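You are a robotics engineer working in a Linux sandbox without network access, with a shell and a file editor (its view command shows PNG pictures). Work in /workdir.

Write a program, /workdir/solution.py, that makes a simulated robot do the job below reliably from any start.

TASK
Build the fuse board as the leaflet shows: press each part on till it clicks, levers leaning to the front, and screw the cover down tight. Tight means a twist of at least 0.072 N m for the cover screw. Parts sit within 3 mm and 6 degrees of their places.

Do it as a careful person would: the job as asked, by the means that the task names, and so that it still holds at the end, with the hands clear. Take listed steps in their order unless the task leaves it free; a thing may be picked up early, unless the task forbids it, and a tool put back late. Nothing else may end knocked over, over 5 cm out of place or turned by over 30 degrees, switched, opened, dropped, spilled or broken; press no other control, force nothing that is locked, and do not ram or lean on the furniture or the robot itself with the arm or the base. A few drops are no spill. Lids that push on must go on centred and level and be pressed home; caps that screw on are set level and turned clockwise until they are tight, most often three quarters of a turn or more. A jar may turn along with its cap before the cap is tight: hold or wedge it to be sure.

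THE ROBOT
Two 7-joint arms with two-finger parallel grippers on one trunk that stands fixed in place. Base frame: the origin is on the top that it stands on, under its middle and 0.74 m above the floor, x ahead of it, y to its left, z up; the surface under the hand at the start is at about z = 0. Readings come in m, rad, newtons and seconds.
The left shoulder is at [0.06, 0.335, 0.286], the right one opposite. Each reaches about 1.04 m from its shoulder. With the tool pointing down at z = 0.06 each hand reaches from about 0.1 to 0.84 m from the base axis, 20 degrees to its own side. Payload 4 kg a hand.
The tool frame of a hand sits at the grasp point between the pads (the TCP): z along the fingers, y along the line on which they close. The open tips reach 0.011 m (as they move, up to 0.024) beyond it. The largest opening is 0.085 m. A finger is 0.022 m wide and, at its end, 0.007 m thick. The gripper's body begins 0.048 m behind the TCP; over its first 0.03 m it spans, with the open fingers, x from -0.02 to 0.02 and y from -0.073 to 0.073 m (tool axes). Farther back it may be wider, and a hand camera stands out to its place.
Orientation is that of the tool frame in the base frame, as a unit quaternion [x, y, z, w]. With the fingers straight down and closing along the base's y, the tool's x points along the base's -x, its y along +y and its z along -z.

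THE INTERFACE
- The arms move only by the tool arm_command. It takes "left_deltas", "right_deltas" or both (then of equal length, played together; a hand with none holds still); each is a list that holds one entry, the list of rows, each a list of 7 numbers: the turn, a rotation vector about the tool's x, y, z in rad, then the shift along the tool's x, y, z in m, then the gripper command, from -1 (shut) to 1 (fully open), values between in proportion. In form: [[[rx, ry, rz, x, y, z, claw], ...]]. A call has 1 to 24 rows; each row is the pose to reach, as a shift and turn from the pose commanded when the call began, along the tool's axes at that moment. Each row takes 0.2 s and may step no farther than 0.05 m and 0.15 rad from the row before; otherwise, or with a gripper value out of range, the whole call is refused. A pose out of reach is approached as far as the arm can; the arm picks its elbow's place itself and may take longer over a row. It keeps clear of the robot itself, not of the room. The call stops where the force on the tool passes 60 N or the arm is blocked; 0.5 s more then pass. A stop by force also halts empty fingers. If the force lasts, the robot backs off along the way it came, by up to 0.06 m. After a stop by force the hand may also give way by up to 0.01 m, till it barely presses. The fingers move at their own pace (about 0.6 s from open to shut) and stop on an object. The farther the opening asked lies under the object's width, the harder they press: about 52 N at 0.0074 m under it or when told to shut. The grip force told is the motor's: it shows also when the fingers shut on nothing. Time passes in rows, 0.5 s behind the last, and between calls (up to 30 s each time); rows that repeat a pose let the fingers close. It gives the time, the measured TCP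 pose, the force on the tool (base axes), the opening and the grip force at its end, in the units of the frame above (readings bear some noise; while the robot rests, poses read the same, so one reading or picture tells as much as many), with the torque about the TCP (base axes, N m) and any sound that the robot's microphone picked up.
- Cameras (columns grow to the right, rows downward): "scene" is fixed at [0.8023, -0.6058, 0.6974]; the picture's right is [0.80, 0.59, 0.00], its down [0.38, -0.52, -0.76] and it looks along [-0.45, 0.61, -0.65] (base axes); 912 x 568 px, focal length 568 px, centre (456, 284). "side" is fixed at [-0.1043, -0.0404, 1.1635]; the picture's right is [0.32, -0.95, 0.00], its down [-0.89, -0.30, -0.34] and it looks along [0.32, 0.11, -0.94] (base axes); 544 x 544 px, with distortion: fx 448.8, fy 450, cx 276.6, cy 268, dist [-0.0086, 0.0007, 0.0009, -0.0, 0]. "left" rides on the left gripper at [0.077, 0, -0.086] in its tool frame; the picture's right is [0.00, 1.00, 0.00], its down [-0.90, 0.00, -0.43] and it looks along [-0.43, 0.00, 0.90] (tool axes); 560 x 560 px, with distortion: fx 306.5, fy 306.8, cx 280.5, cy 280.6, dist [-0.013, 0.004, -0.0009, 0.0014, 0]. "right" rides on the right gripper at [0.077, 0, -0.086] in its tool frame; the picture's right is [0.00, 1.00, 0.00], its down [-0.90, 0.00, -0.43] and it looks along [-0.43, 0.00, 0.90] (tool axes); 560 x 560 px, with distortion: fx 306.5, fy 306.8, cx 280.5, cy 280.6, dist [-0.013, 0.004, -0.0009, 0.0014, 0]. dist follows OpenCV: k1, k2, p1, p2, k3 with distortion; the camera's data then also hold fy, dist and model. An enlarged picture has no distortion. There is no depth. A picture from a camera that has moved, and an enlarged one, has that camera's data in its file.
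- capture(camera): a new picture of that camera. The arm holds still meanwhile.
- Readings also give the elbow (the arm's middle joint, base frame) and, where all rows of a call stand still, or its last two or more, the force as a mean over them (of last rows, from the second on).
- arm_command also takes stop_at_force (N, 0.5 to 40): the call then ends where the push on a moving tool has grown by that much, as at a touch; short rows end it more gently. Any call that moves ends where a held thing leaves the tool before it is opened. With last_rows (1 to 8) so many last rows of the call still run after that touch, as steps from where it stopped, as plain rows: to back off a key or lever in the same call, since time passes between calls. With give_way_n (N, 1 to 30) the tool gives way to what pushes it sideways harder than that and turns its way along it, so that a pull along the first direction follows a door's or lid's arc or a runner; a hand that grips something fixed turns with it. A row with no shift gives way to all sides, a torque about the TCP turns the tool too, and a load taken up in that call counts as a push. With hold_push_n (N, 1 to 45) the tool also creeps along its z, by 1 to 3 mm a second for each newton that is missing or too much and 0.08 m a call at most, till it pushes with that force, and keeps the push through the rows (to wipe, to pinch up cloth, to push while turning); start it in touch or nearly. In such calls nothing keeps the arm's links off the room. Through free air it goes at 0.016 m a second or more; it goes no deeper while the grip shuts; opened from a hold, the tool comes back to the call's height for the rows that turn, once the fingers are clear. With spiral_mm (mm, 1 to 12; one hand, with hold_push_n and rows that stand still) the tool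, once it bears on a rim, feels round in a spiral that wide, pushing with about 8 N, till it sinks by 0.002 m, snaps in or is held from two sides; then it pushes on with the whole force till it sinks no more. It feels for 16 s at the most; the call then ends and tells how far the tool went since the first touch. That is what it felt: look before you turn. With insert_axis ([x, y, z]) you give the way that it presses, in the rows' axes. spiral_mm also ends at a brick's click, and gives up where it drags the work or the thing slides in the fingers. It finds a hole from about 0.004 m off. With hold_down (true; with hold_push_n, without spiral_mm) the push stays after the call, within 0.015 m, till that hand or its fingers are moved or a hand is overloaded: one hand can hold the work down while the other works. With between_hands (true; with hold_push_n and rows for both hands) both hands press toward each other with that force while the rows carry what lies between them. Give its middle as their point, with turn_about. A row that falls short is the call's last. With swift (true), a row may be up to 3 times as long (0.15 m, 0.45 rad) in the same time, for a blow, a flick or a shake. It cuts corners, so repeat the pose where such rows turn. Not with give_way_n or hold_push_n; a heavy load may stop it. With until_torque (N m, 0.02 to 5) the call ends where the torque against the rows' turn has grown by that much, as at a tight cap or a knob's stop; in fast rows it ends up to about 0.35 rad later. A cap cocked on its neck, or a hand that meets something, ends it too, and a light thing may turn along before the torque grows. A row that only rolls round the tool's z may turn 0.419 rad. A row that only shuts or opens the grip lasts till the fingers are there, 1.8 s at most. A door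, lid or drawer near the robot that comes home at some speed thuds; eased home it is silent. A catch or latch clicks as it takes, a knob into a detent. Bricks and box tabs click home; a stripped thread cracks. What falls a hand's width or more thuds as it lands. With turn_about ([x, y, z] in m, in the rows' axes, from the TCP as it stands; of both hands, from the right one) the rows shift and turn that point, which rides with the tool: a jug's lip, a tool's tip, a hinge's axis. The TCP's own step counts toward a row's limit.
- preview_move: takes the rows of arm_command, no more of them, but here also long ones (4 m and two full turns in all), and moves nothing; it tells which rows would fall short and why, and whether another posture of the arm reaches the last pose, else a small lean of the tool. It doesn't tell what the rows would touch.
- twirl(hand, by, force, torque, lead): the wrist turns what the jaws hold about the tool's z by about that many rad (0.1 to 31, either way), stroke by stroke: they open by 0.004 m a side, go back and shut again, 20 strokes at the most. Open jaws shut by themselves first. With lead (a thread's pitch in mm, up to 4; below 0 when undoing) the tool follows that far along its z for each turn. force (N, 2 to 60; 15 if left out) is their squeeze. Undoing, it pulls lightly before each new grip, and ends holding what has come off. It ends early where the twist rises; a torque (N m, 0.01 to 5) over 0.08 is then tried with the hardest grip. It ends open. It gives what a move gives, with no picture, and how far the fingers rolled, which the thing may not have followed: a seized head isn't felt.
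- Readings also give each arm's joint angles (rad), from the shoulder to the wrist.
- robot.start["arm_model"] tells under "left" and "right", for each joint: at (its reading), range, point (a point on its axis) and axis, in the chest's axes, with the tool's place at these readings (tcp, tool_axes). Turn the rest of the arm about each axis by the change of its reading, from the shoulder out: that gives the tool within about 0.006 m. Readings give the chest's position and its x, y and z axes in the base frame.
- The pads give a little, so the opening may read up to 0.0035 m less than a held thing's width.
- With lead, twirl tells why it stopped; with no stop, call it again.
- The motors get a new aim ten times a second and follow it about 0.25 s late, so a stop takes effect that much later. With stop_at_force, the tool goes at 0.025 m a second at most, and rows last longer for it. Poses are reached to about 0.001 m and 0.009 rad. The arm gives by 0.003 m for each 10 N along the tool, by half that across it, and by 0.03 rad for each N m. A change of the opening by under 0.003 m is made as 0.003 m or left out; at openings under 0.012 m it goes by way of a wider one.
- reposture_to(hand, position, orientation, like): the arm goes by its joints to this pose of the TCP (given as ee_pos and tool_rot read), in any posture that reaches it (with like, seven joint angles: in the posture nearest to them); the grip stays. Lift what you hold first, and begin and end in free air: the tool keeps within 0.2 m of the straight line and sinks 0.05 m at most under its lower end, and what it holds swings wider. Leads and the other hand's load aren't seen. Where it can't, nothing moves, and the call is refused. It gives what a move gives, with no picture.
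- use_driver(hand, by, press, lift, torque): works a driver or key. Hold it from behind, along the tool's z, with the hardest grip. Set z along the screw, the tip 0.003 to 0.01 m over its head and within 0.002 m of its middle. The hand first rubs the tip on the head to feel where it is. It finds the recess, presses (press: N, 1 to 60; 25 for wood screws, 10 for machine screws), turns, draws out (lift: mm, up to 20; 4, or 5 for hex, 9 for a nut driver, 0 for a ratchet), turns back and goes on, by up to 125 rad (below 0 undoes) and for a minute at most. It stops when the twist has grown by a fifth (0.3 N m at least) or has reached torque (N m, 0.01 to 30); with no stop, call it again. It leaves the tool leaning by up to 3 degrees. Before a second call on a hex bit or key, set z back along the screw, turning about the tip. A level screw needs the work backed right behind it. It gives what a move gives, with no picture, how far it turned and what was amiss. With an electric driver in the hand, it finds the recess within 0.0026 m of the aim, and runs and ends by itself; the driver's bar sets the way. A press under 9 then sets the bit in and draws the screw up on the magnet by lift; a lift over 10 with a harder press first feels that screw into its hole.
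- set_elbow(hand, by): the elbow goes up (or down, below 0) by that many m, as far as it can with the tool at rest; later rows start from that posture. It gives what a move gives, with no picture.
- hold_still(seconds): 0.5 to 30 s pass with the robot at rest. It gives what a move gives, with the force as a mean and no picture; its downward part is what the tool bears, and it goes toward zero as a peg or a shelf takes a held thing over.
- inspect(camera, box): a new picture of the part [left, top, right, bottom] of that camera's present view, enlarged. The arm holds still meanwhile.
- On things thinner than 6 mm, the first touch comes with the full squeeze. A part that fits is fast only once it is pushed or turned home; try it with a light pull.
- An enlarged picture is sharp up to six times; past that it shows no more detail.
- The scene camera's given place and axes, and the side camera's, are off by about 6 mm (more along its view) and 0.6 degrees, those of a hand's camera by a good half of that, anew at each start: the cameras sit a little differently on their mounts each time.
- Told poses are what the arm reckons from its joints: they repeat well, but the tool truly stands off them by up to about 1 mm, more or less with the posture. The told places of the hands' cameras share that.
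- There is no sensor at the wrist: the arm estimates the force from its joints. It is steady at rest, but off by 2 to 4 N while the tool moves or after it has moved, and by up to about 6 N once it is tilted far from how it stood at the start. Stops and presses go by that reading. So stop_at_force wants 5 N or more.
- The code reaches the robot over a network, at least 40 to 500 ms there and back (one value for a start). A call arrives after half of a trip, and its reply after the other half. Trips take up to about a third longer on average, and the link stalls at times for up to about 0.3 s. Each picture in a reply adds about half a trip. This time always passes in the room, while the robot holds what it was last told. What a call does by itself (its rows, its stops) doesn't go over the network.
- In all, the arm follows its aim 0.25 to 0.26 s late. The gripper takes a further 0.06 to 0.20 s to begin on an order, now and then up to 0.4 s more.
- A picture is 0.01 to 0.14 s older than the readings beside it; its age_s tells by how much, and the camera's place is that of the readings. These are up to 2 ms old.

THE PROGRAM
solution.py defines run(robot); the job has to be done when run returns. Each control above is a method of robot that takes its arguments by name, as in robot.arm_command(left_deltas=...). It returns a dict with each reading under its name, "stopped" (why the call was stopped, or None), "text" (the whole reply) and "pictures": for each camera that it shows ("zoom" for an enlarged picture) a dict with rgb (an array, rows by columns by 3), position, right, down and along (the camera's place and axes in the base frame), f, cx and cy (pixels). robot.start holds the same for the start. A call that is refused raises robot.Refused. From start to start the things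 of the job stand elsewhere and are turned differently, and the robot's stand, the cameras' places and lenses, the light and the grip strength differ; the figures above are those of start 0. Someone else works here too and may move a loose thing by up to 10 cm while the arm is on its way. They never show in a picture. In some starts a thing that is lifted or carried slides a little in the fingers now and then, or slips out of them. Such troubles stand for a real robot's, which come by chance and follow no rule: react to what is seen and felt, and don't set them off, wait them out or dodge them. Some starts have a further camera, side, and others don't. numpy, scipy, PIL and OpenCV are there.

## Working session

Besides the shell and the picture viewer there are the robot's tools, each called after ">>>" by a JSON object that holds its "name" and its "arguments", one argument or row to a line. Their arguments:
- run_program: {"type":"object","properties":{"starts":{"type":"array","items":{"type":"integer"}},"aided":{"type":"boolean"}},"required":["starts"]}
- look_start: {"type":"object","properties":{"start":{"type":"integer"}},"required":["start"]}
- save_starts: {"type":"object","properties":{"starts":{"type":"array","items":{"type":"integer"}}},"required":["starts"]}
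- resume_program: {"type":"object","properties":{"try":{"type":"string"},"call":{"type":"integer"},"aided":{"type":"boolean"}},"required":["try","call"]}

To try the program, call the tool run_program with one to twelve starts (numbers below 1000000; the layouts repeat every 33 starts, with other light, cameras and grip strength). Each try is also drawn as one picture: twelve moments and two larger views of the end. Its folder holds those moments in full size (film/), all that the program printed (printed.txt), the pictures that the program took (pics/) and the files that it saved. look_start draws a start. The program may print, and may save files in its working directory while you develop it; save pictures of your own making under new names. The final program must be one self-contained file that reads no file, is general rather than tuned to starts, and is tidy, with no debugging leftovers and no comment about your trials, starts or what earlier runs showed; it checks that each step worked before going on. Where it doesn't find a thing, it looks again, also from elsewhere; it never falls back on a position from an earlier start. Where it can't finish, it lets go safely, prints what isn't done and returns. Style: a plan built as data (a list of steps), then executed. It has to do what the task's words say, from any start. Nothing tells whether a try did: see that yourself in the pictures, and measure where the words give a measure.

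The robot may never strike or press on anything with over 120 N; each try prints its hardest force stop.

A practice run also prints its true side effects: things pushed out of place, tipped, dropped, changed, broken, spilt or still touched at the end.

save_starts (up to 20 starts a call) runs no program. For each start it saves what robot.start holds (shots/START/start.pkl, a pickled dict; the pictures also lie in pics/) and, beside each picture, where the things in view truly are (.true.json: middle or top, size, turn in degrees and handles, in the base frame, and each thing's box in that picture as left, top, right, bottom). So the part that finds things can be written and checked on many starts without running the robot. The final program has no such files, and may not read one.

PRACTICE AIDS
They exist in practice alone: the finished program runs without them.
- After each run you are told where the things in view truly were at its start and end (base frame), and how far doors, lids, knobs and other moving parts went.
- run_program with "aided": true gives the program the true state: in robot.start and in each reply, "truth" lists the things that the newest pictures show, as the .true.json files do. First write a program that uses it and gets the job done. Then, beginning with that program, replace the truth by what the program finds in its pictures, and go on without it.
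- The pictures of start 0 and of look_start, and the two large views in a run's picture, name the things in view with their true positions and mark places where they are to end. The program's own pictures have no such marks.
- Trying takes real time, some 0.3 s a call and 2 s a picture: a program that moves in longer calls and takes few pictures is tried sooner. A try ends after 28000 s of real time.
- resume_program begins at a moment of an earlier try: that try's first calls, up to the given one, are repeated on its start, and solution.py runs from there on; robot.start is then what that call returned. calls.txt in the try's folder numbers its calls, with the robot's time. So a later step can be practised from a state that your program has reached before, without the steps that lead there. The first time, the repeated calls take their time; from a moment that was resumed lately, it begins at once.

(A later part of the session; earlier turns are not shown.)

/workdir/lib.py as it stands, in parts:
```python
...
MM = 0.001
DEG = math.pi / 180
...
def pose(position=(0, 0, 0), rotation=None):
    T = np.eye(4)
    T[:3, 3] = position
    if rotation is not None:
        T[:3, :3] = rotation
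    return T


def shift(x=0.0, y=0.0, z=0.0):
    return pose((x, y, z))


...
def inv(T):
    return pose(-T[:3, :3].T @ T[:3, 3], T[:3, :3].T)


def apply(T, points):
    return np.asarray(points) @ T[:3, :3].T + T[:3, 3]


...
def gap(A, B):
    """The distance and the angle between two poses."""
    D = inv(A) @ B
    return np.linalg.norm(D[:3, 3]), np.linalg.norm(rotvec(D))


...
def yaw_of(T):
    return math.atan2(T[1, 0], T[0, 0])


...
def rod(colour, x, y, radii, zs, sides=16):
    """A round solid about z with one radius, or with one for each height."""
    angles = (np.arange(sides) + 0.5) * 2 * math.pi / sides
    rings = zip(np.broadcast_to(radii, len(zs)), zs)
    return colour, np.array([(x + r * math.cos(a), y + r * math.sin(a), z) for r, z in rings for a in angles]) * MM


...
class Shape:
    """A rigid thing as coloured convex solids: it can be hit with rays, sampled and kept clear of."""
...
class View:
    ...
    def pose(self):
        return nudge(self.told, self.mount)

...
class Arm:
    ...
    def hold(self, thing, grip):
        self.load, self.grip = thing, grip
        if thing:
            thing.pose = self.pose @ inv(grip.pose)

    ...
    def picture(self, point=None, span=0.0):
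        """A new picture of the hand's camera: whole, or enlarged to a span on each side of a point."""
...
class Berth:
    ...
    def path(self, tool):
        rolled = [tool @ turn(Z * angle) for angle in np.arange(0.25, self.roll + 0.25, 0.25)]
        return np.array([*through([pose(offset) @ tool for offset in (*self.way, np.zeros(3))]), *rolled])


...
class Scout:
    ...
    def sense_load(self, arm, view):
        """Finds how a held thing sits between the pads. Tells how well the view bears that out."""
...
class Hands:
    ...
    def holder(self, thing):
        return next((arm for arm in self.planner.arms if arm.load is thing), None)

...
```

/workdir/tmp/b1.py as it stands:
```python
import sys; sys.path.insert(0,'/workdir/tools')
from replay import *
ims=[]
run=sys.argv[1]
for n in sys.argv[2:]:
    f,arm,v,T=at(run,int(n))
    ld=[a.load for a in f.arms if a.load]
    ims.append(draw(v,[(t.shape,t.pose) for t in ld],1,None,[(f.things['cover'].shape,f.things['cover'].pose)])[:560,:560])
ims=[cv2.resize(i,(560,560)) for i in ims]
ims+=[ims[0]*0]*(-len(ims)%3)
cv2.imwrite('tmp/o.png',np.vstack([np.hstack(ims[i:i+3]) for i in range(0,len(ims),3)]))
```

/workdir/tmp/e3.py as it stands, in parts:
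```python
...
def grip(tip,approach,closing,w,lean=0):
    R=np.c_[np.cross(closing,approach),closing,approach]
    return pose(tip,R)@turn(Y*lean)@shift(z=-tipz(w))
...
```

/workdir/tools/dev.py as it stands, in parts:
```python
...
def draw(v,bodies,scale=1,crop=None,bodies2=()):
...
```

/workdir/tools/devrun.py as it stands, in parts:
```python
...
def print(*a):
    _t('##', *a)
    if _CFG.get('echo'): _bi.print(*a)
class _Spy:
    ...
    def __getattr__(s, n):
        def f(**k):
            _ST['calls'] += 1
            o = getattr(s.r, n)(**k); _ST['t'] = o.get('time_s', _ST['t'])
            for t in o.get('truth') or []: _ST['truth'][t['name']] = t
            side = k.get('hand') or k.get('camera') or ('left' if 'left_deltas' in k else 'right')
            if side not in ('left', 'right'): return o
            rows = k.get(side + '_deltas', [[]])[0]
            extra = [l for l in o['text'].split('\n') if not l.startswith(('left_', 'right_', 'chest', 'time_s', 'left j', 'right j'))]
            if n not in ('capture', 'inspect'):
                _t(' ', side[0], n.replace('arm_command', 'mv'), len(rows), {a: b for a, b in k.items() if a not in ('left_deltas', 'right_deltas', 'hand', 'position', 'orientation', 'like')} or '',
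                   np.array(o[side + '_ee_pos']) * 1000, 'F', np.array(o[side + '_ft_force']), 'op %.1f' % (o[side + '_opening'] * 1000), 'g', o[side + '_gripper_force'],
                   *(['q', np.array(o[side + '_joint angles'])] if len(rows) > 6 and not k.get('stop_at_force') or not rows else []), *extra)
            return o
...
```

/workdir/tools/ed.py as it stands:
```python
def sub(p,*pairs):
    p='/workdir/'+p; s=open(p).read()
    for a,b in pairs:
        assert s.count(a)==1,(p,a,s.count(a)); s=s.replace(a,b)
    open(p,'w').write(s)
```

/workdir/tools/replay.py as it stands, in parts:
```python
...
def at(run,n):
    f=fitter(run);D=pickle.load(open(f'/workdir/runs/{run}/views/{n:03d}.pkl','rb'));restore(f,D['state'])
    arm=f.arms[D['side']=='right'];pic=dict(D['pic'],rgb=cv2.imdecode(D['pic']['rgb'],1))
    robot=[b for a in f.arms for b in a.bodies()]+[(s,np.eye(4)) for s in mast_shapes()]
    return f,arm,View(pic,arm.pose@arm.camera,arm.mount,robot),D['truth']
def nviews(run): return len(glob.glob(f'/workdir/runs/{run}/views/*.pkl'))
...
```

```bash
cd /workdir; python - <<'E'
import sys; sys.path.insert(0,'tools')
from ed import sub
sub('tools/devrun.py',("'g', o[side + '_gripper_force'],","'g', o[side + '_gripper_force'], *(['Tz %.2f' % o[side + '_wrist_torque'][2]] if 'hold_push_n' in k else []),"))
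E
cat tools/tr.sh; cat tools/summ.py; grep -v "hold_push" runs/041_start0/trace.txt | grep -v "mv 17\|look\|mv 2 \|mv 1 " | cut -c1-170 | tail -75; echo; grep "mv 6 {'hold" runs/041_start0/trace.txt | cut -c1-100
```

```text
#!/bin/bash
# tr.sh RUN from to : trace lines for calls from..to
awk -v a=$2 -v b=$3 '{s=$1; gsub(/\[/,"",s); if (s+0>=a && s+0<=b) print}' /workdir/runs/$1/trace.txt | sed -e 's/stopped in row \([0-9]*\).*changed by as much.*/STOP\1/' -e "s/{'stop_at_force': np.float64(\([0-9.]*\))}/saf\1/" -e "s/{'stop_at_force': \([0-9.]*\)}/saf\1/" -e 's/  */ /g' -e 's/\[ /[/g' | cut -c1-${W:-170}
import sys,glob,re
for d in sorted(glob.glob(f'/workdir/runs/{sys.argv[1]}*'),key=lambda d:(d.split('_')[0],int(d.split('start')[1]))):
    out=[];step=''
    for l in open(d+'/trace.txt'):
        m=re.match(r'\[(\d+) (\d+)s\] ## (.*)',l)
        if not m: continue
        t=m.group(3).strip()
        if t.startswith('STEP'): step=t.split()[1]; continue
        if t.startswith('clicked True'): continue
        if t.startswith('seat'):
            v=[float(x) for x in re.findall(r'-?\d+\.?\d*',t)]
            if '-v' not in sys.argv and max(map(abs,v[1:7]))<0.9 and v[0]>0.55: continue
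            t=re.sub(r' +',' ',re.sub('anch.*?(true|$)',' T',t))
        out.append(f"{step}@{m.group(1)}:{t}" if not t.startswith(('END','cpu')) else t+(f' {m.group(2)}s' if t=='END' else ''))
    print(d.split('/')[-1],' | '.join(out))
[128 288s]   approach 0.3s ('right', 26, 0.4, 11)
[129 288s]   find 0.1s screwdriver:0.51@[477.8 198.5  11.5]
[131 294s]   r mv 15 {'stop_at_force': 9} [480.3 210.7  31.4] F [-0.3 -0.7  1.2] op 36.7 g 0.0
[133 297s]   r mv 5  [480.8 211.   91.9] F [-0.8 -0.9 -3.1] op 26.0 g 52.1
[134 297s]   in hand 0.3s screwdriver support 0.70 [-0.2  0.4  0.8] [-0.3  0.5 -0.1]
[135 301s]   r mv 12  [ 441.5 -166.9  291.9] F [ 0.1  5.3 -4.8] op 26.0 g 51.8 q [-0.8  0.5 -0.8  1.9 -0.7  1.1  1.9]
[136 304s]   l mv 11  [494.7  65.6 424.1] F [-0.5  0.5  0.2] op 55.2 g 0.0 q [ 0.4  0.1  0.2  1.5 -0.6  1.1  1.2]
[137 306s]   l mv 5  [447.  -73.  383.6] F [-1.1  0.6  0.6] op 55.2 g 0.0
[139 307s]   in hand 3.4s screwdriver support 0.61 [0.  0.6 1.8] [-0.4  3.9  0.1]
[142 317s]   l mv 20 {'stop_at_force': 9} [ 442.9 -114.7  320. ] F [-0.3  0.7  0.7] op 55.2 g 0.1
[145 323s]   r mv 5  [ 443.7 -226.7  337.1] F [-1.2  5.5 -1.8] op 37.2 g 0.0
[146 326s]   r mv 11  [ 585.7 -400.1  492.9] F [-0.1 -1.  -1.8] op 37.2 g 0.1 q [-0.7  0.2 -0.5  1.3 -0.3  1.1  0.5]
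[147 327s]   r mv 4  [ 622.8 -447.6  535.3] F [-2.1  1.7 -0.6] op 37.2 g 0.1
[148 330s]   l mv 11  [426.5  40.3 308.4] F [ 0.1 -1.2  0.7] op 33.2 g 51.5 q [ 0.6  0.2  0.3  1.7 -0.6  1.1  0.2]
[149 334s]   l mv 11  [380.  188.7 299.3] F [ 0.2 -0.2  0.5] op 33.2 g 50.7 q [ 0.7  0.1  0.5  1.9 -0.3  1.2 -1.2]
[150 336s]   l mv 11  [315.6 307.5 294.8] F [ 0.  -0.7  1.4] op 33.2 g 51.4 q [ 0.6 -0.1  0.5  2.   0.1  1.2 -2.5]
[151 336s]   in hand 0.2s screwdriver support 0.71 [-5.9  0.7  6.3] [-0.   1.5 -0.1]
[152 341s]   r mv 11  [ 646.4 -123.7  367.5] F [ 1.  -0.5 -0.4] op 85.1 g 0.1 q [-0.1  0.4 -0.6  1.5  0.2  0.7  0.8]
[153 344s]   r mv 11  [391.3 140.9 246.7] F [ 0.8  1.7 -1.2] op 85.1 g 0.1 q [ 0.2  0.5 -0.8  2.   0.7  0.1  1.3]
[154 346s]   r mv 3  [323.9 163.8 233.7] F [1.5 1.2 0.7] op 85.1 g 0.1
[154 346s]   helper ('right', array([ 0.4, -0.6, -0.7]))
[155 346s]   in hand 0.2s screwdriver support 0.72 [-6.2  0.7  6.8] [-0.   1.6 -0.2]
[157 346s]   gauge 0.76 [-0.8 -1.5 46.1] [ 1.4 -0.9  0.2] anch [ 0.1  0.1 -0.1] [ 0.3  0.3 -0.2] true [-3.8 -4.7 38.3]
[159 351s]   l mv 9 {'stop_at_force': 9} [321.3 303.7 255.5] F [-0.9 -0.5  2.1] op 33.2 g 51.1
[160 351s]   in hand 0.2s screwdriver support 0.70 [-4.6  0.5  3.1] [-0.1  0.3  0.1]
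[162 351s]   gauge 0.83 [-0.5 -0.6  2.2] [-1.3  1.4  0.4] anch [0.3 0.  0.1] [-0.4  0.2  0.2] true [-0.9 -0.7 -0.7]
[164 354s]   in hand 0.2s screwdriver support 0.70 [-2.6  1.  -0.5] [ 0.2 -0.9  0.4]
[166 354s]   gauge 0.85 [ 0.4 -0.9  3.6] [-0.3 -0.1  0.2] anch [-0.1  0.4 -0.1] [-0.5  0.3  0.3] true [-2.8 -2.7  3.3]
[169 357s]   in hand 0.2s screwdriver support 0.71 [-3.   1.1  0.5] [ 0.3 -0.3  0.7]
[171 357s]   gauge 0.85 [ 0.5 -1.1  5.4] [-0.2 -0.1  0.1] anch [-0.2  0.2 -0.1] [-0.2  0.3  0.1] true [-2.8 -3.7  4.3]
[177 367s]   r mv 12  [ 654.4 -109.4  339.9] F [ 0.5  2.  -0.6] op 85.1 g 0.1 q [ 0.2  0.4 -0.3  1.6  0.4  0.5  0.8]
[178 370s]   r mv 12  [ 636.4 -427.1  518.4] F [ 0.9 -0.2 -1.8] op 85.1 g 0.0 q [-0.1  0.2  0.   1.1  0.   1.2  0.1]
[180 374s]   l mv 8 {'stop_at_force': 5} [317.9 307.1 255.3] F [-0.1 -0.1  1.3] op 33.2 g 51.4 stopped in row 7 (left hand): the force on the tool changed by as much as w
[302 604s]   l mv 4  [312.  307.9 290.5] F [0.  0.5 0.5] op 32.8 g 49.3
[302 604s] ## STEP 17 tighten the right screw
[303 608s]   l mv 11  [315.2 155.7 292.3] F [-0.4  0.8  0.3] op 32.3 g 46.9 q [ 0.2  0.  -0.4  1.9  0.   1.2 -1.3]
[304 611s]   l mv 8  [317.2  60.7 295. ] F [0.1 1.  0. ] op 32.3 g 46.1 q [ 0.4  0.2 -0.4  1.7  0.1  1.3 -2.4]
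[305 611s]   in hand 3.1s screwdriver support 0.66 [-3.6  0.9  1.7] [-0.1  0.6  1.2]
[306 619s]   r mv 11  [ 464.3 -150.4  320.7] F [ 1.7 -1.5 -1.3] op 85.1 g 0.2 q [-0.1  0.4 -0.3  1.4 -0.4  1.4  0.9]
[307 620s]   r mv 5  [405.2 -41.  239.5] F [-0.2  0.6 -1.5] op 85.1 g 0.0
[307 620s]   helper ('right', array([ 0.3,  0.5, -0.8]))
[308 620s]   in hand 0.2s screwdriver support 0.67 [-4.   0.9  2.4] [-0.   0.8  1.3]
[310 620s]   gauge 0.81 [-0.6 -0.5 41.7] [-0.5 -0.6  0.8] anch [-0.5  0.3 -0.2] [-0.   0.4 -0.2] true [-4.9  1.3 40.5]
[312 626s]   l mv 9 {'stop_at_force': 9} [316.8  58.5 259. ] F [ 0.4 -0.1  2.2] op 32.3 g 46.4
[313 626s]   in hand 0.2s screwdriver support 0.68 [-4.1  0.9  2.5] [0.  0.8 1.5]
[315 626s]   gauge 0.82 [-0.1  0.6  6.1] [-0.1  0.1  0. ] anch [-0.2  0.5  0. ] [-0.5 -0.2  0.1] true [-2.9  1.3  3.5]
[319 630s]   in hand 0.2s screwdriver support 0.67 [-4.   0.8  2.5] [0.  0.7 1.6]
[321 630s]   gauge 0.82 [0.  1.5 4.9] [ 0.6 -0.1  0.2] anch [-0.9  0.2 -0.2] [-0.1  0.5 -0.2] true [-3.9  1.3  3.5]
[323 633s]   in hand 0.2s screwdriver support 0.68 [-3.8  0.8  1.9] [0.  0.6 1.7]
[325 633s]   gauge 0.82 [-0.2 -0.3  6. ] [-0.3  0.1 -0.1] anch [-0.9  0.8 -0.2] [-0.   0.5 -0.2] true [-3.9  0.3  4.5]
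[326 639s]   r mv 11  [ 563.1 -339.4  457. ] F [-0.7  0.8 -0.3] op 85.1 g 0.1 q [-0.2  0.2 -0.1  1.3 -0.2  1.3  0.4]
[327 640s]   r mv 5  [ 622.  -449.2  535.3] F [-1.5 -1.5  0.2] op 85.1 g 0.1
[328 643s]   l mv 8 {'stop_at_force': 5} [316.6  58.4 254.7] F [-0.2 -0.1  1.7] op 32.3 g 46.6 stopped in row 7 (left hand): the force on the tool changed by as much as w
[447 867s]   l mv 4  [311.2  61.6 289.6] F [ 0.9 -0.5 -0.7] op 31.9 g 44.6
[447 867s] ## STEP 18 put the screwdriver back
[448 870s]   l mv 11  [ 444.3 -137.5  281. ] F [-0.9  0.5  1.3] op 31.9 g 44.8 q [ 0.4  0.6 -0.7  1.3  0.2  1.   0.4]
[450 875s]   r mv 11  [ 527.  -319.8  350.2] F [ 1.3  0.4 -1.9] op 36.7 g 0.1 q [-0.3  0.6  0.   1.  -0.6  1.9 -0.7]
[451 877s]   r mv 6  [ 484.  -261.5  264.5] F [ 0.7  4.9 -0.8] op 36.7 g 0.0
[453 878s]   in hand 0.2s screwdriver support 0.69 [-5.   0.6  4.8] [-0.3  1.7  1.4]
[456 886s]   r mv 19 {'stop_at_force': 9} [ 464.7 -195.7  241. ] F [ 0.3  3.1 -1.4] op 36.7 g 0.2
[459 890s]   l mv 5  [ 451.8 -127.5  352.3] F [ 0.  -1.3 -0.3] op 54.8 g 0.1
[460 894s]   l mv 10  [566.4 256.2 472.5] F [-1.  -0.2  1.1] op 54.8 g 0.1 q [-0.3  0.1 -0.4  1.3 -0.   1.2  0.2]
[461 896s]   l mv 6  [622.4 448.1 535.9] F [-1.1  0.2  1. ] op 54.8 g 0.1
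[462 900s]   r mv 14  [472.  211.5  91.5] F [ 0.7 -1.3 -0.5] op 26.8 g 51.4 q [ 0.9  1.2  0.3  0.6 -0.5  1.5 -2.3]
[463 900s]   in hand 0.3s screwdriver support 0.75 [-0.4  0.5 -3.3] [-0.1 -2.8  0. ]
[465 902s]   in hand 0.3s screwdriver support 0.71 [-4.9  0.3 -0.7] [-0.  -3.   0.2]
[467 907s]   r mv 14 {'stop_at_force': 9} [473.  214.6  37.3] F [ 1.8 -0.8 -0.1] op 26.8 g 51.4
[468 909s]   r mv 8 {'stop_at_force': 5} [473.4 214.7  35.2] F [-2.1 -1.   1.1] op 26.8 g 51.7 stopped in row 5 (right hand): the force on the tool changed by as much as 
[470 912s]   r mv 4  [473.6 214.6  95.2] F [-0.8  0.  -2.7] op 36.7 g 0.0
[471 912s]   find 0.1s screwdriver:0.68@[472.2 201.2  11.5]
[471 912s] ## STEP 19 take the hands away
[472 916s]   r mv 11  [ 556.  -148.3  336.8] F [ 0.2 -0.6 -1.7] op 36.7 g 0.1 q [ 0.7  0.4  0.4  1.2  0.1  1.4 -1.2]
[473 919s]   r mv 10  [ 624.1 -449.1  535.1] F [-1.1  0.  -1.9] op 36.7 g 0.0 q [ 0.   0.3  0.4  1.  -0.1  1.3  0.1]
[473 919s] ## END
[473 919s] ## cpu 20 wall 803 mem 261

[181 376s]   l mv 6 {'hold_push_n': 12} [318.2 307.6 255.1] F [-1.6  0.2 12. ] op 33.2 g 51.2
[195 403s]   l mv 6 {'hold_push_n': 12} [318.3 307.  253.5] F [-2.4  0.3 11.9] op 33.2 g 51.1
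[209 430s]   l mv 6 {'hold_push_n': 12} [318.3 306.9 252.9] F [-0.4  0.3 11.9] op 33.2 g 50.7
[223 456s]   l mv 6 {'hold_push_n': 12} [318.1 307.2 252.2] F [-2.   0.  11.4] op 33.2 g 50.7
[237 483s]   l mv 6 {'hold_push_n': 12} [318.  306.8 251.5] F [-2.   0.9 11.6] op 33.2 g 50.3
[251 510s]   l mv 6 {'hold_push_n': 12} [317.6 307.  251. ] F [-2.4 -0.2 12.4] op 33.2 g 50.2
[265 536s]   l mv 6 {'hold_push_n': 12} [318.4 306.4 253.3] F [-2.6 -0.2 10.8] op 33.2 g 50.4
[279 564s]   l mv 6 {'hold_push_n': 12} [318.5 306.2 252.6] F [-2.1 -0.1 11.2] op 32.8 g 49.5
[293 590s]   l mv 6 {'hold_push_n': 12} [318.6 306.3 251.9] F [-1.2 -0.1 12.8] op 32.8 g 49.1
[329 644s]   l mv 6 {'hold_push_n': 12} [316.6  58.1 254.7] F [-1.5  0.1 12.5] op 32.3 g 46.4
[343 671s]   l mv 6 {'hold_push_n': 12} [316.1  58.4 252.9] F [ 0.7 -0.3  9.9] op 31.9 g 45.9
[357 698s]   l mv 6 {'hold_push_n': 12} [316.   58.2 252.1] F [-1.1  0.6 12.7] op 31.9 g 45.9
[371 725s]   l mv 6 {'hold_push_n': 12} [316.3  58.6 251.5] F [-1.2 -0.6 10.9] op 31.9 g 45.1
[385 751s]   l mv 6 {'hold_push_n': 12} [316.2  58.4 251.1] F [-1.3  0.7 12. ] op 31.9 g 46.1
[399 778s]   l mv 6 {'hold_push_n': 12} [316.6  58.6 250.2] F [-1.3  0.9 12. ] op 31.9 g 45.2
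[413 805s]   l mv 6 {'hold_push_n': 12} [316.7  58.6 249.6] F [-0.9  1.  11.8] op 31.9 g 44.6
[427 832s]   l mv 6 {'hold_push_n': 12} [315.8  58.9 249. ] F [-2.4  0.8 11.4] op 31.9 g 45.0
[441 859s]   l mv 6 {'hold_push_n': 12} [316.2  58.7 248.4] F [-1.6  0.2 12.4] op 31.9 g 44.8
```

```bash
cd /workdir; grep "l mv" runs/040_start0/trace.txt | tail -12 | cut -c1-110; awk '{print}' runs/041_start0/trace.txt | grep "l mv" | sed -n '95,112p' | cut -c1-110; cat > tmp/d3.py <<'E'
import sys; sys.path.insert(0,'/workdir/tools')
from replay import *
run='041_start0'
for n in range(nviews(run)):
    f,arm,v,T=at(run,n); t=f.things['screwdriver']; w=f.hands.holder(t); tr=T.get('green screwdriver')
    if w and tr and arm is w: print(n,w.side,'op %.1f'%w.opening,'handle in tool',apply(inv(w.pose),tr['handles'][0])*1000,'centre',apply(inv(w.pose),tr['centre'])*1000,'yaw',tr['yaw'],'tool yaw %.0f'%(yaw_of(w.pose)/DEG),tr['tilt'],'| est',apply(inv(w.grip.pose),[(0,0,.158),(0,0,.102)]).ravel()*1000)
E
python tmp/d3.py; python tmp/b1.py 041_start0 2 3 4 17 18 30
```

```text
[287 601s]   l mv 4 {'hold_push_n': 10} [317.  307.3 249. ] F [-2.  0.  8.] op 33.2 g 51.5
[288 603s]   l mv 4 {'hold_push_n': 10} [316.4 307.5 248.9] F [-1.1  0.6 10.7] op 33.2 g 51.9
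[289 604s]   l mv 4 {'hold_push_n': 10} [315.8 306.9 248.9] F [-2.3  0.9 10.6] op 33.2 g 52.3
[290 606s]   l mv 4 {'hold_push_n': 10} [315.7 307.4 248.9] F [-0.9 -0.4  9.5] op 33.2 g 51.7
[291 607s]   l mv 4 {'hold_push_n': 10} [315.6 307.5 248.8] F [-1.9 -0.7 12.2] op 33.2 g 51.9
[292 609s]   l mv 4 {'hold_push_n': 10} [315.5 308.7 249.1] F [-1.4 -0.9  9.4] op 33.2 g 51.5
[293 611s]   l mv 4 {'hold_push_n': 10} [315.9 309.6 248.8] F [-1.4  0.   9.1] op 33.2 g 51.6
[295 613s]   l mv 1  [314.6 308.3 249. ] F [ 0.7 -0.1 -5.2] op 33.2 g 51.7
[296 617s]   l mv 12  [314.5 307.4 250.5] F [ 0.2 -0.4  0.6] op 33.2 g 51.8 q [ 0.  -0.1 -0.1  2.1  0.   1.1  
[297 620s]   l mv 13  [316.4 306.2 249. ] F [ 0.4  1.9 -0.1] op 31.7 g 52.1 q [-0.  -0.  -0.1  2.1  0.   1.1 -
[298 624s]   l mv 13  [316.2 309.7 248.9] F [0.8 1.6 0.8] op 31.7 g 51.9 q [-0.1 -0.  -0.1  2.1 -0.   1.1 -2. 
[299 625s]   l mv 3  [316.2 309.  249. ] F [-0.2  3.9 -0.6] op 31.7 g 51.6
[254 514s]   l mv 4 {'hold_push_n': 12} [314.7 305.3 250.8] F [-1.4  1.5 10.3] op 33.2 g 50.4
[255 516s]   l mv 4 {'hold_push_n': 12} [313.8 306.4 250.6] F [-2.5  0.2 13. ] op 33.2 g 50.0
[256 518s]   l mv 4 {'hold_push_n': 12} [313.7 306.8 250.6] F [-3.6  1.4 13.2] op 33.2 g 50.2
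[257 519s]   l mv 4 {'hold_push_n': 12} [313.7 308.6 250.6] F [-3.1  0.7 12.4] op 33.2 g 50.4
[258 521s]   l mv 4 {'hold_push_n': 12} [314.4 309.7 250.5] F [-1.4  0.  10.1] op 33.2 g 50.1
[259 522s]   l mv 4 {'hold_push_n': 12} [314.9 310.4 250.5] F [-2.8  1.1 10.5] op 33.2 g 50.4
[260 524s]   l mv 4 {'hold_push_n': 12} [315.7 310.1 250.5] F [-1.7  0.  10.8] op 33.2 g 50.4
[261 525s]   l mv 1  [316.4 309.8 250.3] F [-2.6 -0.4  9.7] op 33.2 g 50.0
[262 526s]   l mv 2  [315.8 309.7 257.6] F [-0.1  0.4 -0.3] op 33.2 g 50.9
[263 530s]   l mv 17  [313.5 306.2 257.9] F [-0.1  0.  -0.1] op 33.2 g 50.8 q [-0.  -0.1 -0.1  2.1 -0.   1.1 -
[264 534s]   l mv 17  [317.5 306.7 257.4] F [ 0.1 -1.   0.5] op 33.2 g 50.4 q [-0.1 -0.1 -0.2  2.1 -0.   1.1 -
[265 536s]   l mv 6 {'hold_push_n': 12} [318.4 306.4 253.3] F [-2.6 -0.2 10.8] op 33.2 g 50.4
[266 538s]   l mv 4 {'hold_push_n': 12} [317.3 305.  253.3] F [-0.8 -0.4 10. ] op 33.2 g 50.0
[267 540s]   l mv 4 {'hold_push_n': 12} [315.6 305.1 253.3] F [-2.8  0.  10.5] op 33.2 g 50.7
[268 541s]   l mv 4 {'hold_push_n': 12} [314.3 305.2 250.2] F [-0.7  0.5  8.9] op 32.8 g 50.3
[269 543s]   l mv 4 {'hold_push_n': 12} [314.3 306.1 250. ] F [-1.3  0.4 14.3] op 32.8 g 49.9
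[270 544s]   l mv 4 {'hold_push_n': 12} [312.9 306.8 250. ] F [-2.8  1.  12.7] op 32.8 g 50.1
[271 546s]   l mv 4 {'hold_push_n': 12} [313.2 308.7 249.9] F [-2.3 -0.7 13.4] op 32.8 g 50.1
1 right op 26.0 handle in tool [42.63 -0.17 20.3 ] centre [-14.16  -0.88  15.32] yaw -91.0 tool yaw 89 0 | est [ 42.    -0.    18.53 -14.    -0.    18.53]
2 right op 26.0 handle in tool [42.14 -0.29 21.27] centre [-14.02  -0.8   13.86] yaw -94.0 tool yaw 86 45 | est [ 42.24  -0.35  18.12 -13.76  -0.44  17.62]
4 left op 33.2 handle in tool [ 2.27 -0.1  13.79] centre [ 6.83 -0.22 70.76] yaw 140.0 tool yaw 135 86 | est [ 0.    0.   13.48  0.    0.   69.48]
5 left op 33.2 handle in tool [ 2.27 -0.1  13.79] centre [ 6.83 -0.22 70.76] yaw 140.0 tool yaw 135 86 | est [ 6.27 -0.68  7.38  4.85 -0.7  63.36]
6 left op 33.2 handle in tool [ 2.27 -0.1  13.79] centre [ 6.83 -0.22 70.76] yaw 140.0 tool yaw 135 86 | est [ 6.54 -0.67  6.85  5.   -0.7  62.83]
8 left op 33.2 handle in tool [ 1.47  0.03 14.54] centre [ 6.42 -0.57 70.69] yaw 141.0 tool yaw 135 85 | est [ 6.69 -1.01  6.88  5.42 -0.8  62.87]
9 left op 33.2 handle in tool [ 1.47  0.03 14.54] centre [ 6.42 -0.57 70.69] yaw 141.0 tool yaw 135 85 | est [ 4.68 -0.53 10.44  4.43 -0.67 66.44]
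11 left op 33.2 handle in tool [ 2.75  0.31 13.37] centre [ 7.57 -0.63 70.33] yaw 150.0 tool yaw 135 87 | est [ 2.61 -0.79 11.78  3.05 -0.66 67.78]
12 left op 33.2 handle in tool [ 2.75  0.31 13.37] centre [ 6.85  0.07 69.34] yaw 150.0 tool yaw 135 87 | est [ 2.46 -1.06 13.97  3.3  -0.84 69.96]
14 left op 33.2 handle in tool [ 2.62  0.43 13.77] centre [ 6.73  0.17 70.74] yaw 150.0 tool yaw 134 87 | est [ 2.69 -1.05 12.94  3.34 -0.81 68.94]
15 left op 33.2 handle in tool [ 2.62  0.43 13.77] centre [ 7.42 -0.55 70.74] yaw 150.0 tool yaw 134 87 | est [ 2.94 -1.17 12.92  3.21 -0.9  68.92]
17 left op 32.3 handle in tool [ 2.42 -0.11 13.98] centre [ 6.89  0.32 69.94] yaw 103.0 tool yaw 89 87 | est [ 2.35 -1.19 13.53  3.01 -0.9  69.52]
18 left op 32.3 handle in tool [ 2.41 -0.12 12.98] centre [ 6.89  0.31 68.94] yaw 102.0 tool yaw 89 87 | est [ 3.7  -0.94 11.77  3.07 -0.99 67.77]
19 left op 32.3 handle in tool [ 2.41 -0.12 12.98] centre [ 6.89  0.32 69.94] yaw 102.0 tool yaw 89 87 | est [ 4.13 -0.97 11.11  3.35 -0.97 67.1 ]
21 left op 32.3 handle in tool [ 2.47  0.14 13.01] centre [ 7.3   0.01 70.02] yaw 91.0 tool yaw 89 86 | est [ 3.39 -0.96 11.64  3.24 -0.95 67.64]
22 left op 32.3 handle in tool [ 2.47  0.14 13.01] centre [ 6.31  0.04 69.02] yaw 91.0 tool yaw 89 86 | est [ 4.17 -0.98 11.03  3.36 -0.93 67.03]
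24 left op 32.3 handle in tool [ 2.42  0.79 13.11] centre [ 7.41  0.02 70.11] yaw 85.0 tool yaw 89 86 | est [ 3.36 -0.71 11.46  3.26 -0.83 67.46]
25 left op 32.3 handle in tool [ 2.42  0.79 13.11] centre [ 7.41  0.02 70.11] yaw 85.0 tool yaw 89 86 | est [ 4.12 -0.94 11.08  3.41 -0.89 67.07]
27 left op 32.3 handle in tool [ 2.68  0.7  14.  ] centre [ 7.5  -0.14 70.02] yaw 96.0 tool yaw 88 86 | est [ 2.91 -0.82 12.44  2.82 -0.88 68.44]
28 left op 32.3 handle in tool [ 2.68  0.7  14.  ] centre [ 7.5  -0.14 70.02] yaw 95.0 tool yaw 88 86 | est [ 3.87 -0.93 11.59  3.32 -0.91 67.58]
30 left op 31.9 handle in tool [ 1.27 -1.28 12.66] centre [ 4.88 -1.12 68.94] yaw -85.0 tool yaw -85 65 | est [ 2.81 -1.08 12.32  2.76 -1.01 68.32]
32 right op 26.8 handle in tool [-38.79  -0.72  24.63] centre [16.86  0.67 17.72] yaw -91.0 tool yaw -91 11 | est [-42.     0.    18.53  14.     0.    18.53]
33 right op 26.8 handle in tool [-38.55   0.44  24.29] centre [17.23  1.24 18.86] yaw -92.0 tool yaw -92 11 | est [-41.46  -0.48  23.8   14.47  -0.52  21.1 ]
```

```bash
cd /workdir; cat > tmp/d4.py <<'E'
import sys; sys.path.insert(0,'/workdir/tools')
from replay import *
ims=[]
for run,n,x,y in (('041_start0',5,2.4,-.6),('041_start0',30,2.2,-.8)):
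    f,arm,v,T=at(run,n); t=f.things['screwdriver']
    g=min(t.grips, key=lambda g: np.dot(gap(g.pose, arm.grip.pose), (1, .03)))
    P=arm.pose@shift(x*MM,y*MM)@inv(g.pose)
    v.picture['rgb']=(255*(v.picture['rgb']/255.)**0.5).astype(np.uint8)
    ims.append(draw(v,[(t.shape,P)],3.2,(apply(P,(0,0,.172)),450)))
cv2.imwrite('tmp/o.png',np.hstack(ims))
E
python tmp/d4.py && echo ok
```

```text
ok
```

View /workdir/tmp/o.png

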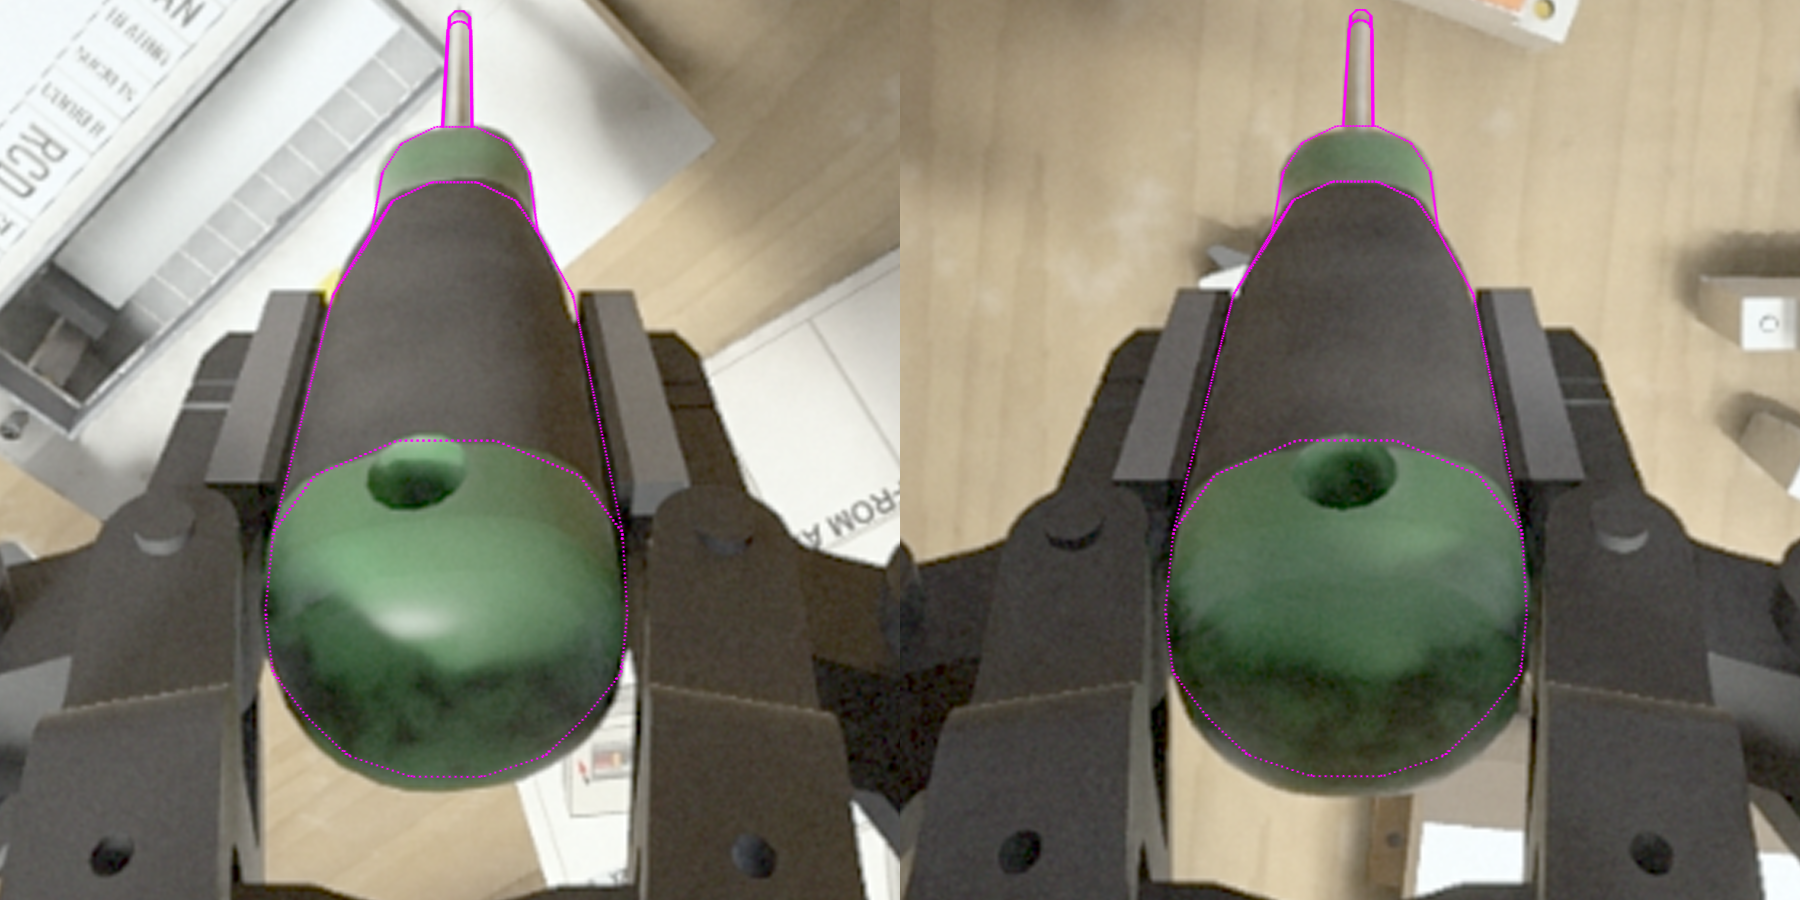

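```bash
cd /workdir; cat > tmp/d5.py <<'E'
import sys; sys.path.insert(0,'/workdir/tools')
from replay import *
def shp(n,k,top,r=16.7,c=12.9):
    handle = [rod("green", 0, 0, (8.5, c, c), (102, 105.5, 127), n), rod("dark", 0, 0, (c, 16.2, r), (127, 146, 188), n),
              rod("green", 0, 0, (r, r-.6, 13, 7), (188, top-7, top-2, top), n)]
    return Shape([rod("hole", 0, 0, (0.6, 2.9, 2.9), (0, 3, 13.5), 8), rod("steel", 0, 0, 3, (13.5, 103), 12),
                  *((colour, points * (k, 1, 1)) for colour, points in handle)])
for par in ((12,.91,204,16.9),(20,.91,204.5),(20,.91,205.5),(20,.95,204.5),(20,.95,205.5,16.7,13.2),(20,1,204.5)):
    S=shp(*par); out=[]
    for run,n in (('041_start0',1),('041_start0',2),('036_start0',4),('041_start0',5),('041_start0',18),('041_start0',30),('041_start0',32)):
        f,arm,v,T=at(run,n); t=f.things['screwdriver']; t.shape=S
        g=min(t.grips, key=lambda g: np.dot(gap(g.pose, arm.grip.pose), (1, .03))); arm.hold(t,g)
        s=f.scout.sense_load(arm,v); tr=np.array(T['green screwdriver']['handles'][0])
        out.append('%.2f '%s+str(((apply(t.pose,(0,0,.158))-tr)@arm.pose[:3,:3]*1000).round(0)))
    print(par,*out)
E
python tmp/d5.py
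```

```text
(12, 0.91, 204, 16.9) 0.72 [-0. -0. -2.] 0.62 [-0. -0. -1.] 0.74 [ 0. -1. -0.] 0.71 [ 4. -1. -7.] 0.65 [ 3. -1. -5.] 0.70 [ 4.  1. -4.] 0.75 [-2.  0. -1.]
(20, 0.91, 204.5) 0.74 [-1. -0. -1.] 0.68 [-0. -0.  0.] 0.80 [-0. -1.  1.] 0.69 [ 3. -0. -5.] 0.68 [ 2. -0. -2.] 0.70 [ 3.  1. -3.] 0.76 [-3.  0. -1.]
(20, 0.91, 205.5) 0.70 [-1. -0. -1.] 0.63 [-2. -0.  1.] 0.79 [-1. -1.  1.] 0.70 [ 3. -0. -5.] 0.68 [ 1. -1. -2.] 0.71 [ 3.  1. -2.] 0.76 [-3.  0. -1.]
(20, 0.95, 204.5) 0.75 [-1. -0. -1.] 0.69 [-0. -0.  0.] 0.79 [-1. -1.  1.] 0.72 [-1. -1.  1.] 0.68 [ 0. -1. -0.] 0.72 [1. 1. 0.] 0.75 [-3.  0. -0.]
(20, 0.95, 205.5, 16.7, 13.2) 0.69 [-0. -0. -1.] 0.68 [-1. -0.  1.] 0.76 [-2. -1.  2.] 0.71 [-1. -1.  3.] 0.68 [-1. -1.  2.] 0.72 [0. 1. 1.] 0.74 [-3.  0. -0.]
(20, 1, 204.5) 0.75 [-1. -0. -0.] 0.70 [-0. -0.  1.] 0.76 [-1. -1.  1.] 0.68 [-2. -1.  1.] 0.69 [-0. -1. -1.] 0.70 [1. 1. 0.] 0.74 [-3.  0. -1.]
```

```bash
cd /workdir; sed -n 75,154p src/d_vision_search.py; cat tools/build.py
```

```text
    def __init__(self, view, cell, middle, span, bodies):
        self.view, self.cell, self.layers, self.maps = view, cell, {}, {}
        self.corner, self.size = middle[:2] - span, np.full(2, 4 * math.ceil(span / cell / 2))
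        blur = 0.3 * cell / view.grain(middle)
        self.tints, self.shade = (cv2.GaussianBlur(image, (0, 0), blur) for image in (view.tints, view.shade))
        self.vacant = self.spread(lambda points: np.all([shape.beyond(apply(inv(T), points)) > 0 for shape, T in bodies]
                                                        + [np.ones(len(points))], axis=0), 5 * MM) > 0.5

    def spread(self, function, height):
        """A smooth function of points, over the whole plan."""
        ticks = (np.arange(self.size[0] // 4) * 4 + 1.5) * self.cell
        values = function(grid(self.corner[0] + ticks, self.corner[1] + ticks, [height]))
        return cv2.resize(values.reshape(len(ticks), len(ticks), -1).astype(np.float32), None, fx=4, fy=4)

    def layer(self, level):
        if level not in self.layers:
            uv, seen = (self.spread(function, level * self.cell) for function in (self.view.project, self.view.shows))
            shade = self.view.read(self.shade, uv)
            dx, dy = (cv2.Sobel(shade, -1, *order, scale=1 / 8) for order in ((0, 1), (1, 0)))
            xx, yy, xy = (cv2.transform(a * b, np.ones((1, 3))) for a, b in ((dx, dx), (dy, dy), (dx, dy)))
            total = xx + yy + 4 * EDGE_SLOPE ** 2
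            self.layers[level] = self.view.read(self.tints, uv), (yy - xx) / total, -2 * xy / total, seen > 0.9
        return self.layers[level]

    def evidence(self, level, feature, border):
        """A map, from 0 to 255, for a colour or for edges of one slant, given in eighths of a half turn."""
        if (key := (level, feature, border)) not in self.maps:
            tint, straight, skew, seen = self.layer(level)
            value = likeness(tint, feature) if isinstance(feature, str) else \
                straight * math.cos(feature * math.pi / 4) + skew * math.sin(feature * math.pi / 4)
            self.maps[key] = np.pad((255 * np.where(seen, value, 0.25)).astype(np.int16), border, constant_values=64)
        return self.maps[key]

    def search(self, template, count):
        """The likeliest poses of a template."""
        border = 16 * math.ceil(template.reach / self.cell / 16 + 0.1)
        yaws = np.linspace(0, 2 * math.pi, 4 * math.ceil(template.reach / self.cell * 0.8), endpoint=False)

        def total(points, features, T):
            cells = np.round(apply(T, points) / self.cell).astype(int)
            added = np.zeros(self.size, np.int16)
            for (i, j, level), feature in zip(cells, features):
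                added += self.evidence(level, feature, border)[border + i:, border + j:][:self.size[0], :self.size[1]]
            return added * np.float32(1 / 255 / len(cells))

        scores = []
        for yaw in yaws:
            T = turn(Z * yaw) @ template.rest
            colour = sum(total(spots, itertools.repeat(colour), T) for colour, spots in template.spots.items())
            scores.append(colour / len(template.spots) + 1.5 * total(template.rim, np.round((template.slant + yaw) * 8 / math.pi).astype(int) % 8, T))
        scores, poses, clear = np.array(scores) * self.vacant, [], max(3, int(0.3 * template.reach / self.cell))
        for _ in range(count):
            k, i, j = np.unravel_index(scores.argmax(), scores.shape)
            if scores[k, i, j] < 0.75:
                break
            poses.append(shift(*self.corner + self.cell * np.array([i, j])) @ turn(Z * yaws[k]) @ template.rest)
            scores[np.abs(wrap(yaws - yaws[k])) < 0.6, max(i - clear, 0):i + clear + 1, max(j - clear, 0):j + clear + 1] = 0
        return poses


@dataclass
class Sighting:
    grade: float
    pose: np.ndarray
    template: Template
    shown: float


def examine(template, guess, views, bodies, reach=4 * MM):
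    """Fits a thing that rests on the bench to the views that show it, and grades how well they bear it out."""
    middle = apply(guess, template.shape.middle)
    shown = [view.shows(apply(guess, template.rim[::3]), bodies).mean() for view in views]
    ranks = np.argsort([-share ** 2 / view.grain(middle) for share, view in zip(shown, views)])[:3]
    views = [views[i] for i in ranks if shown[i] > max(0.2, 0.6 * max(shown))]
    spread = np.array([reach, reach, 0, 0, 0, reach / template.shape.radius])
    result = fit(template.shape, guess, views, pose(middle), spread, (reach, reach / 2), bodies)
    tones = [template.tone(result.pose, view, bodies) for view in views]
    means = [np.concatenate(values).mean() for colour in template.spots if (values := [t[colour] for t in tones if colour in t])]
    tone = math.exp(np.mean(np.log(np.add(means, 0.03)))) if means else 0.0
    return Sighting(result.support * math.sqrt(tone), result.pose, template, max(shown))
import glob,sys
src=''.join(open(f).read() for f in sorted(glob.glob('/workdir/src/*.py')))
open('/workdir/lib.py','w').write(src)
if len(sys.argv)>1: open('/workdir/solution.py','w').write(src+''.join(open(f).read() for f in sys.argv[1:] if f!='final'))
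```

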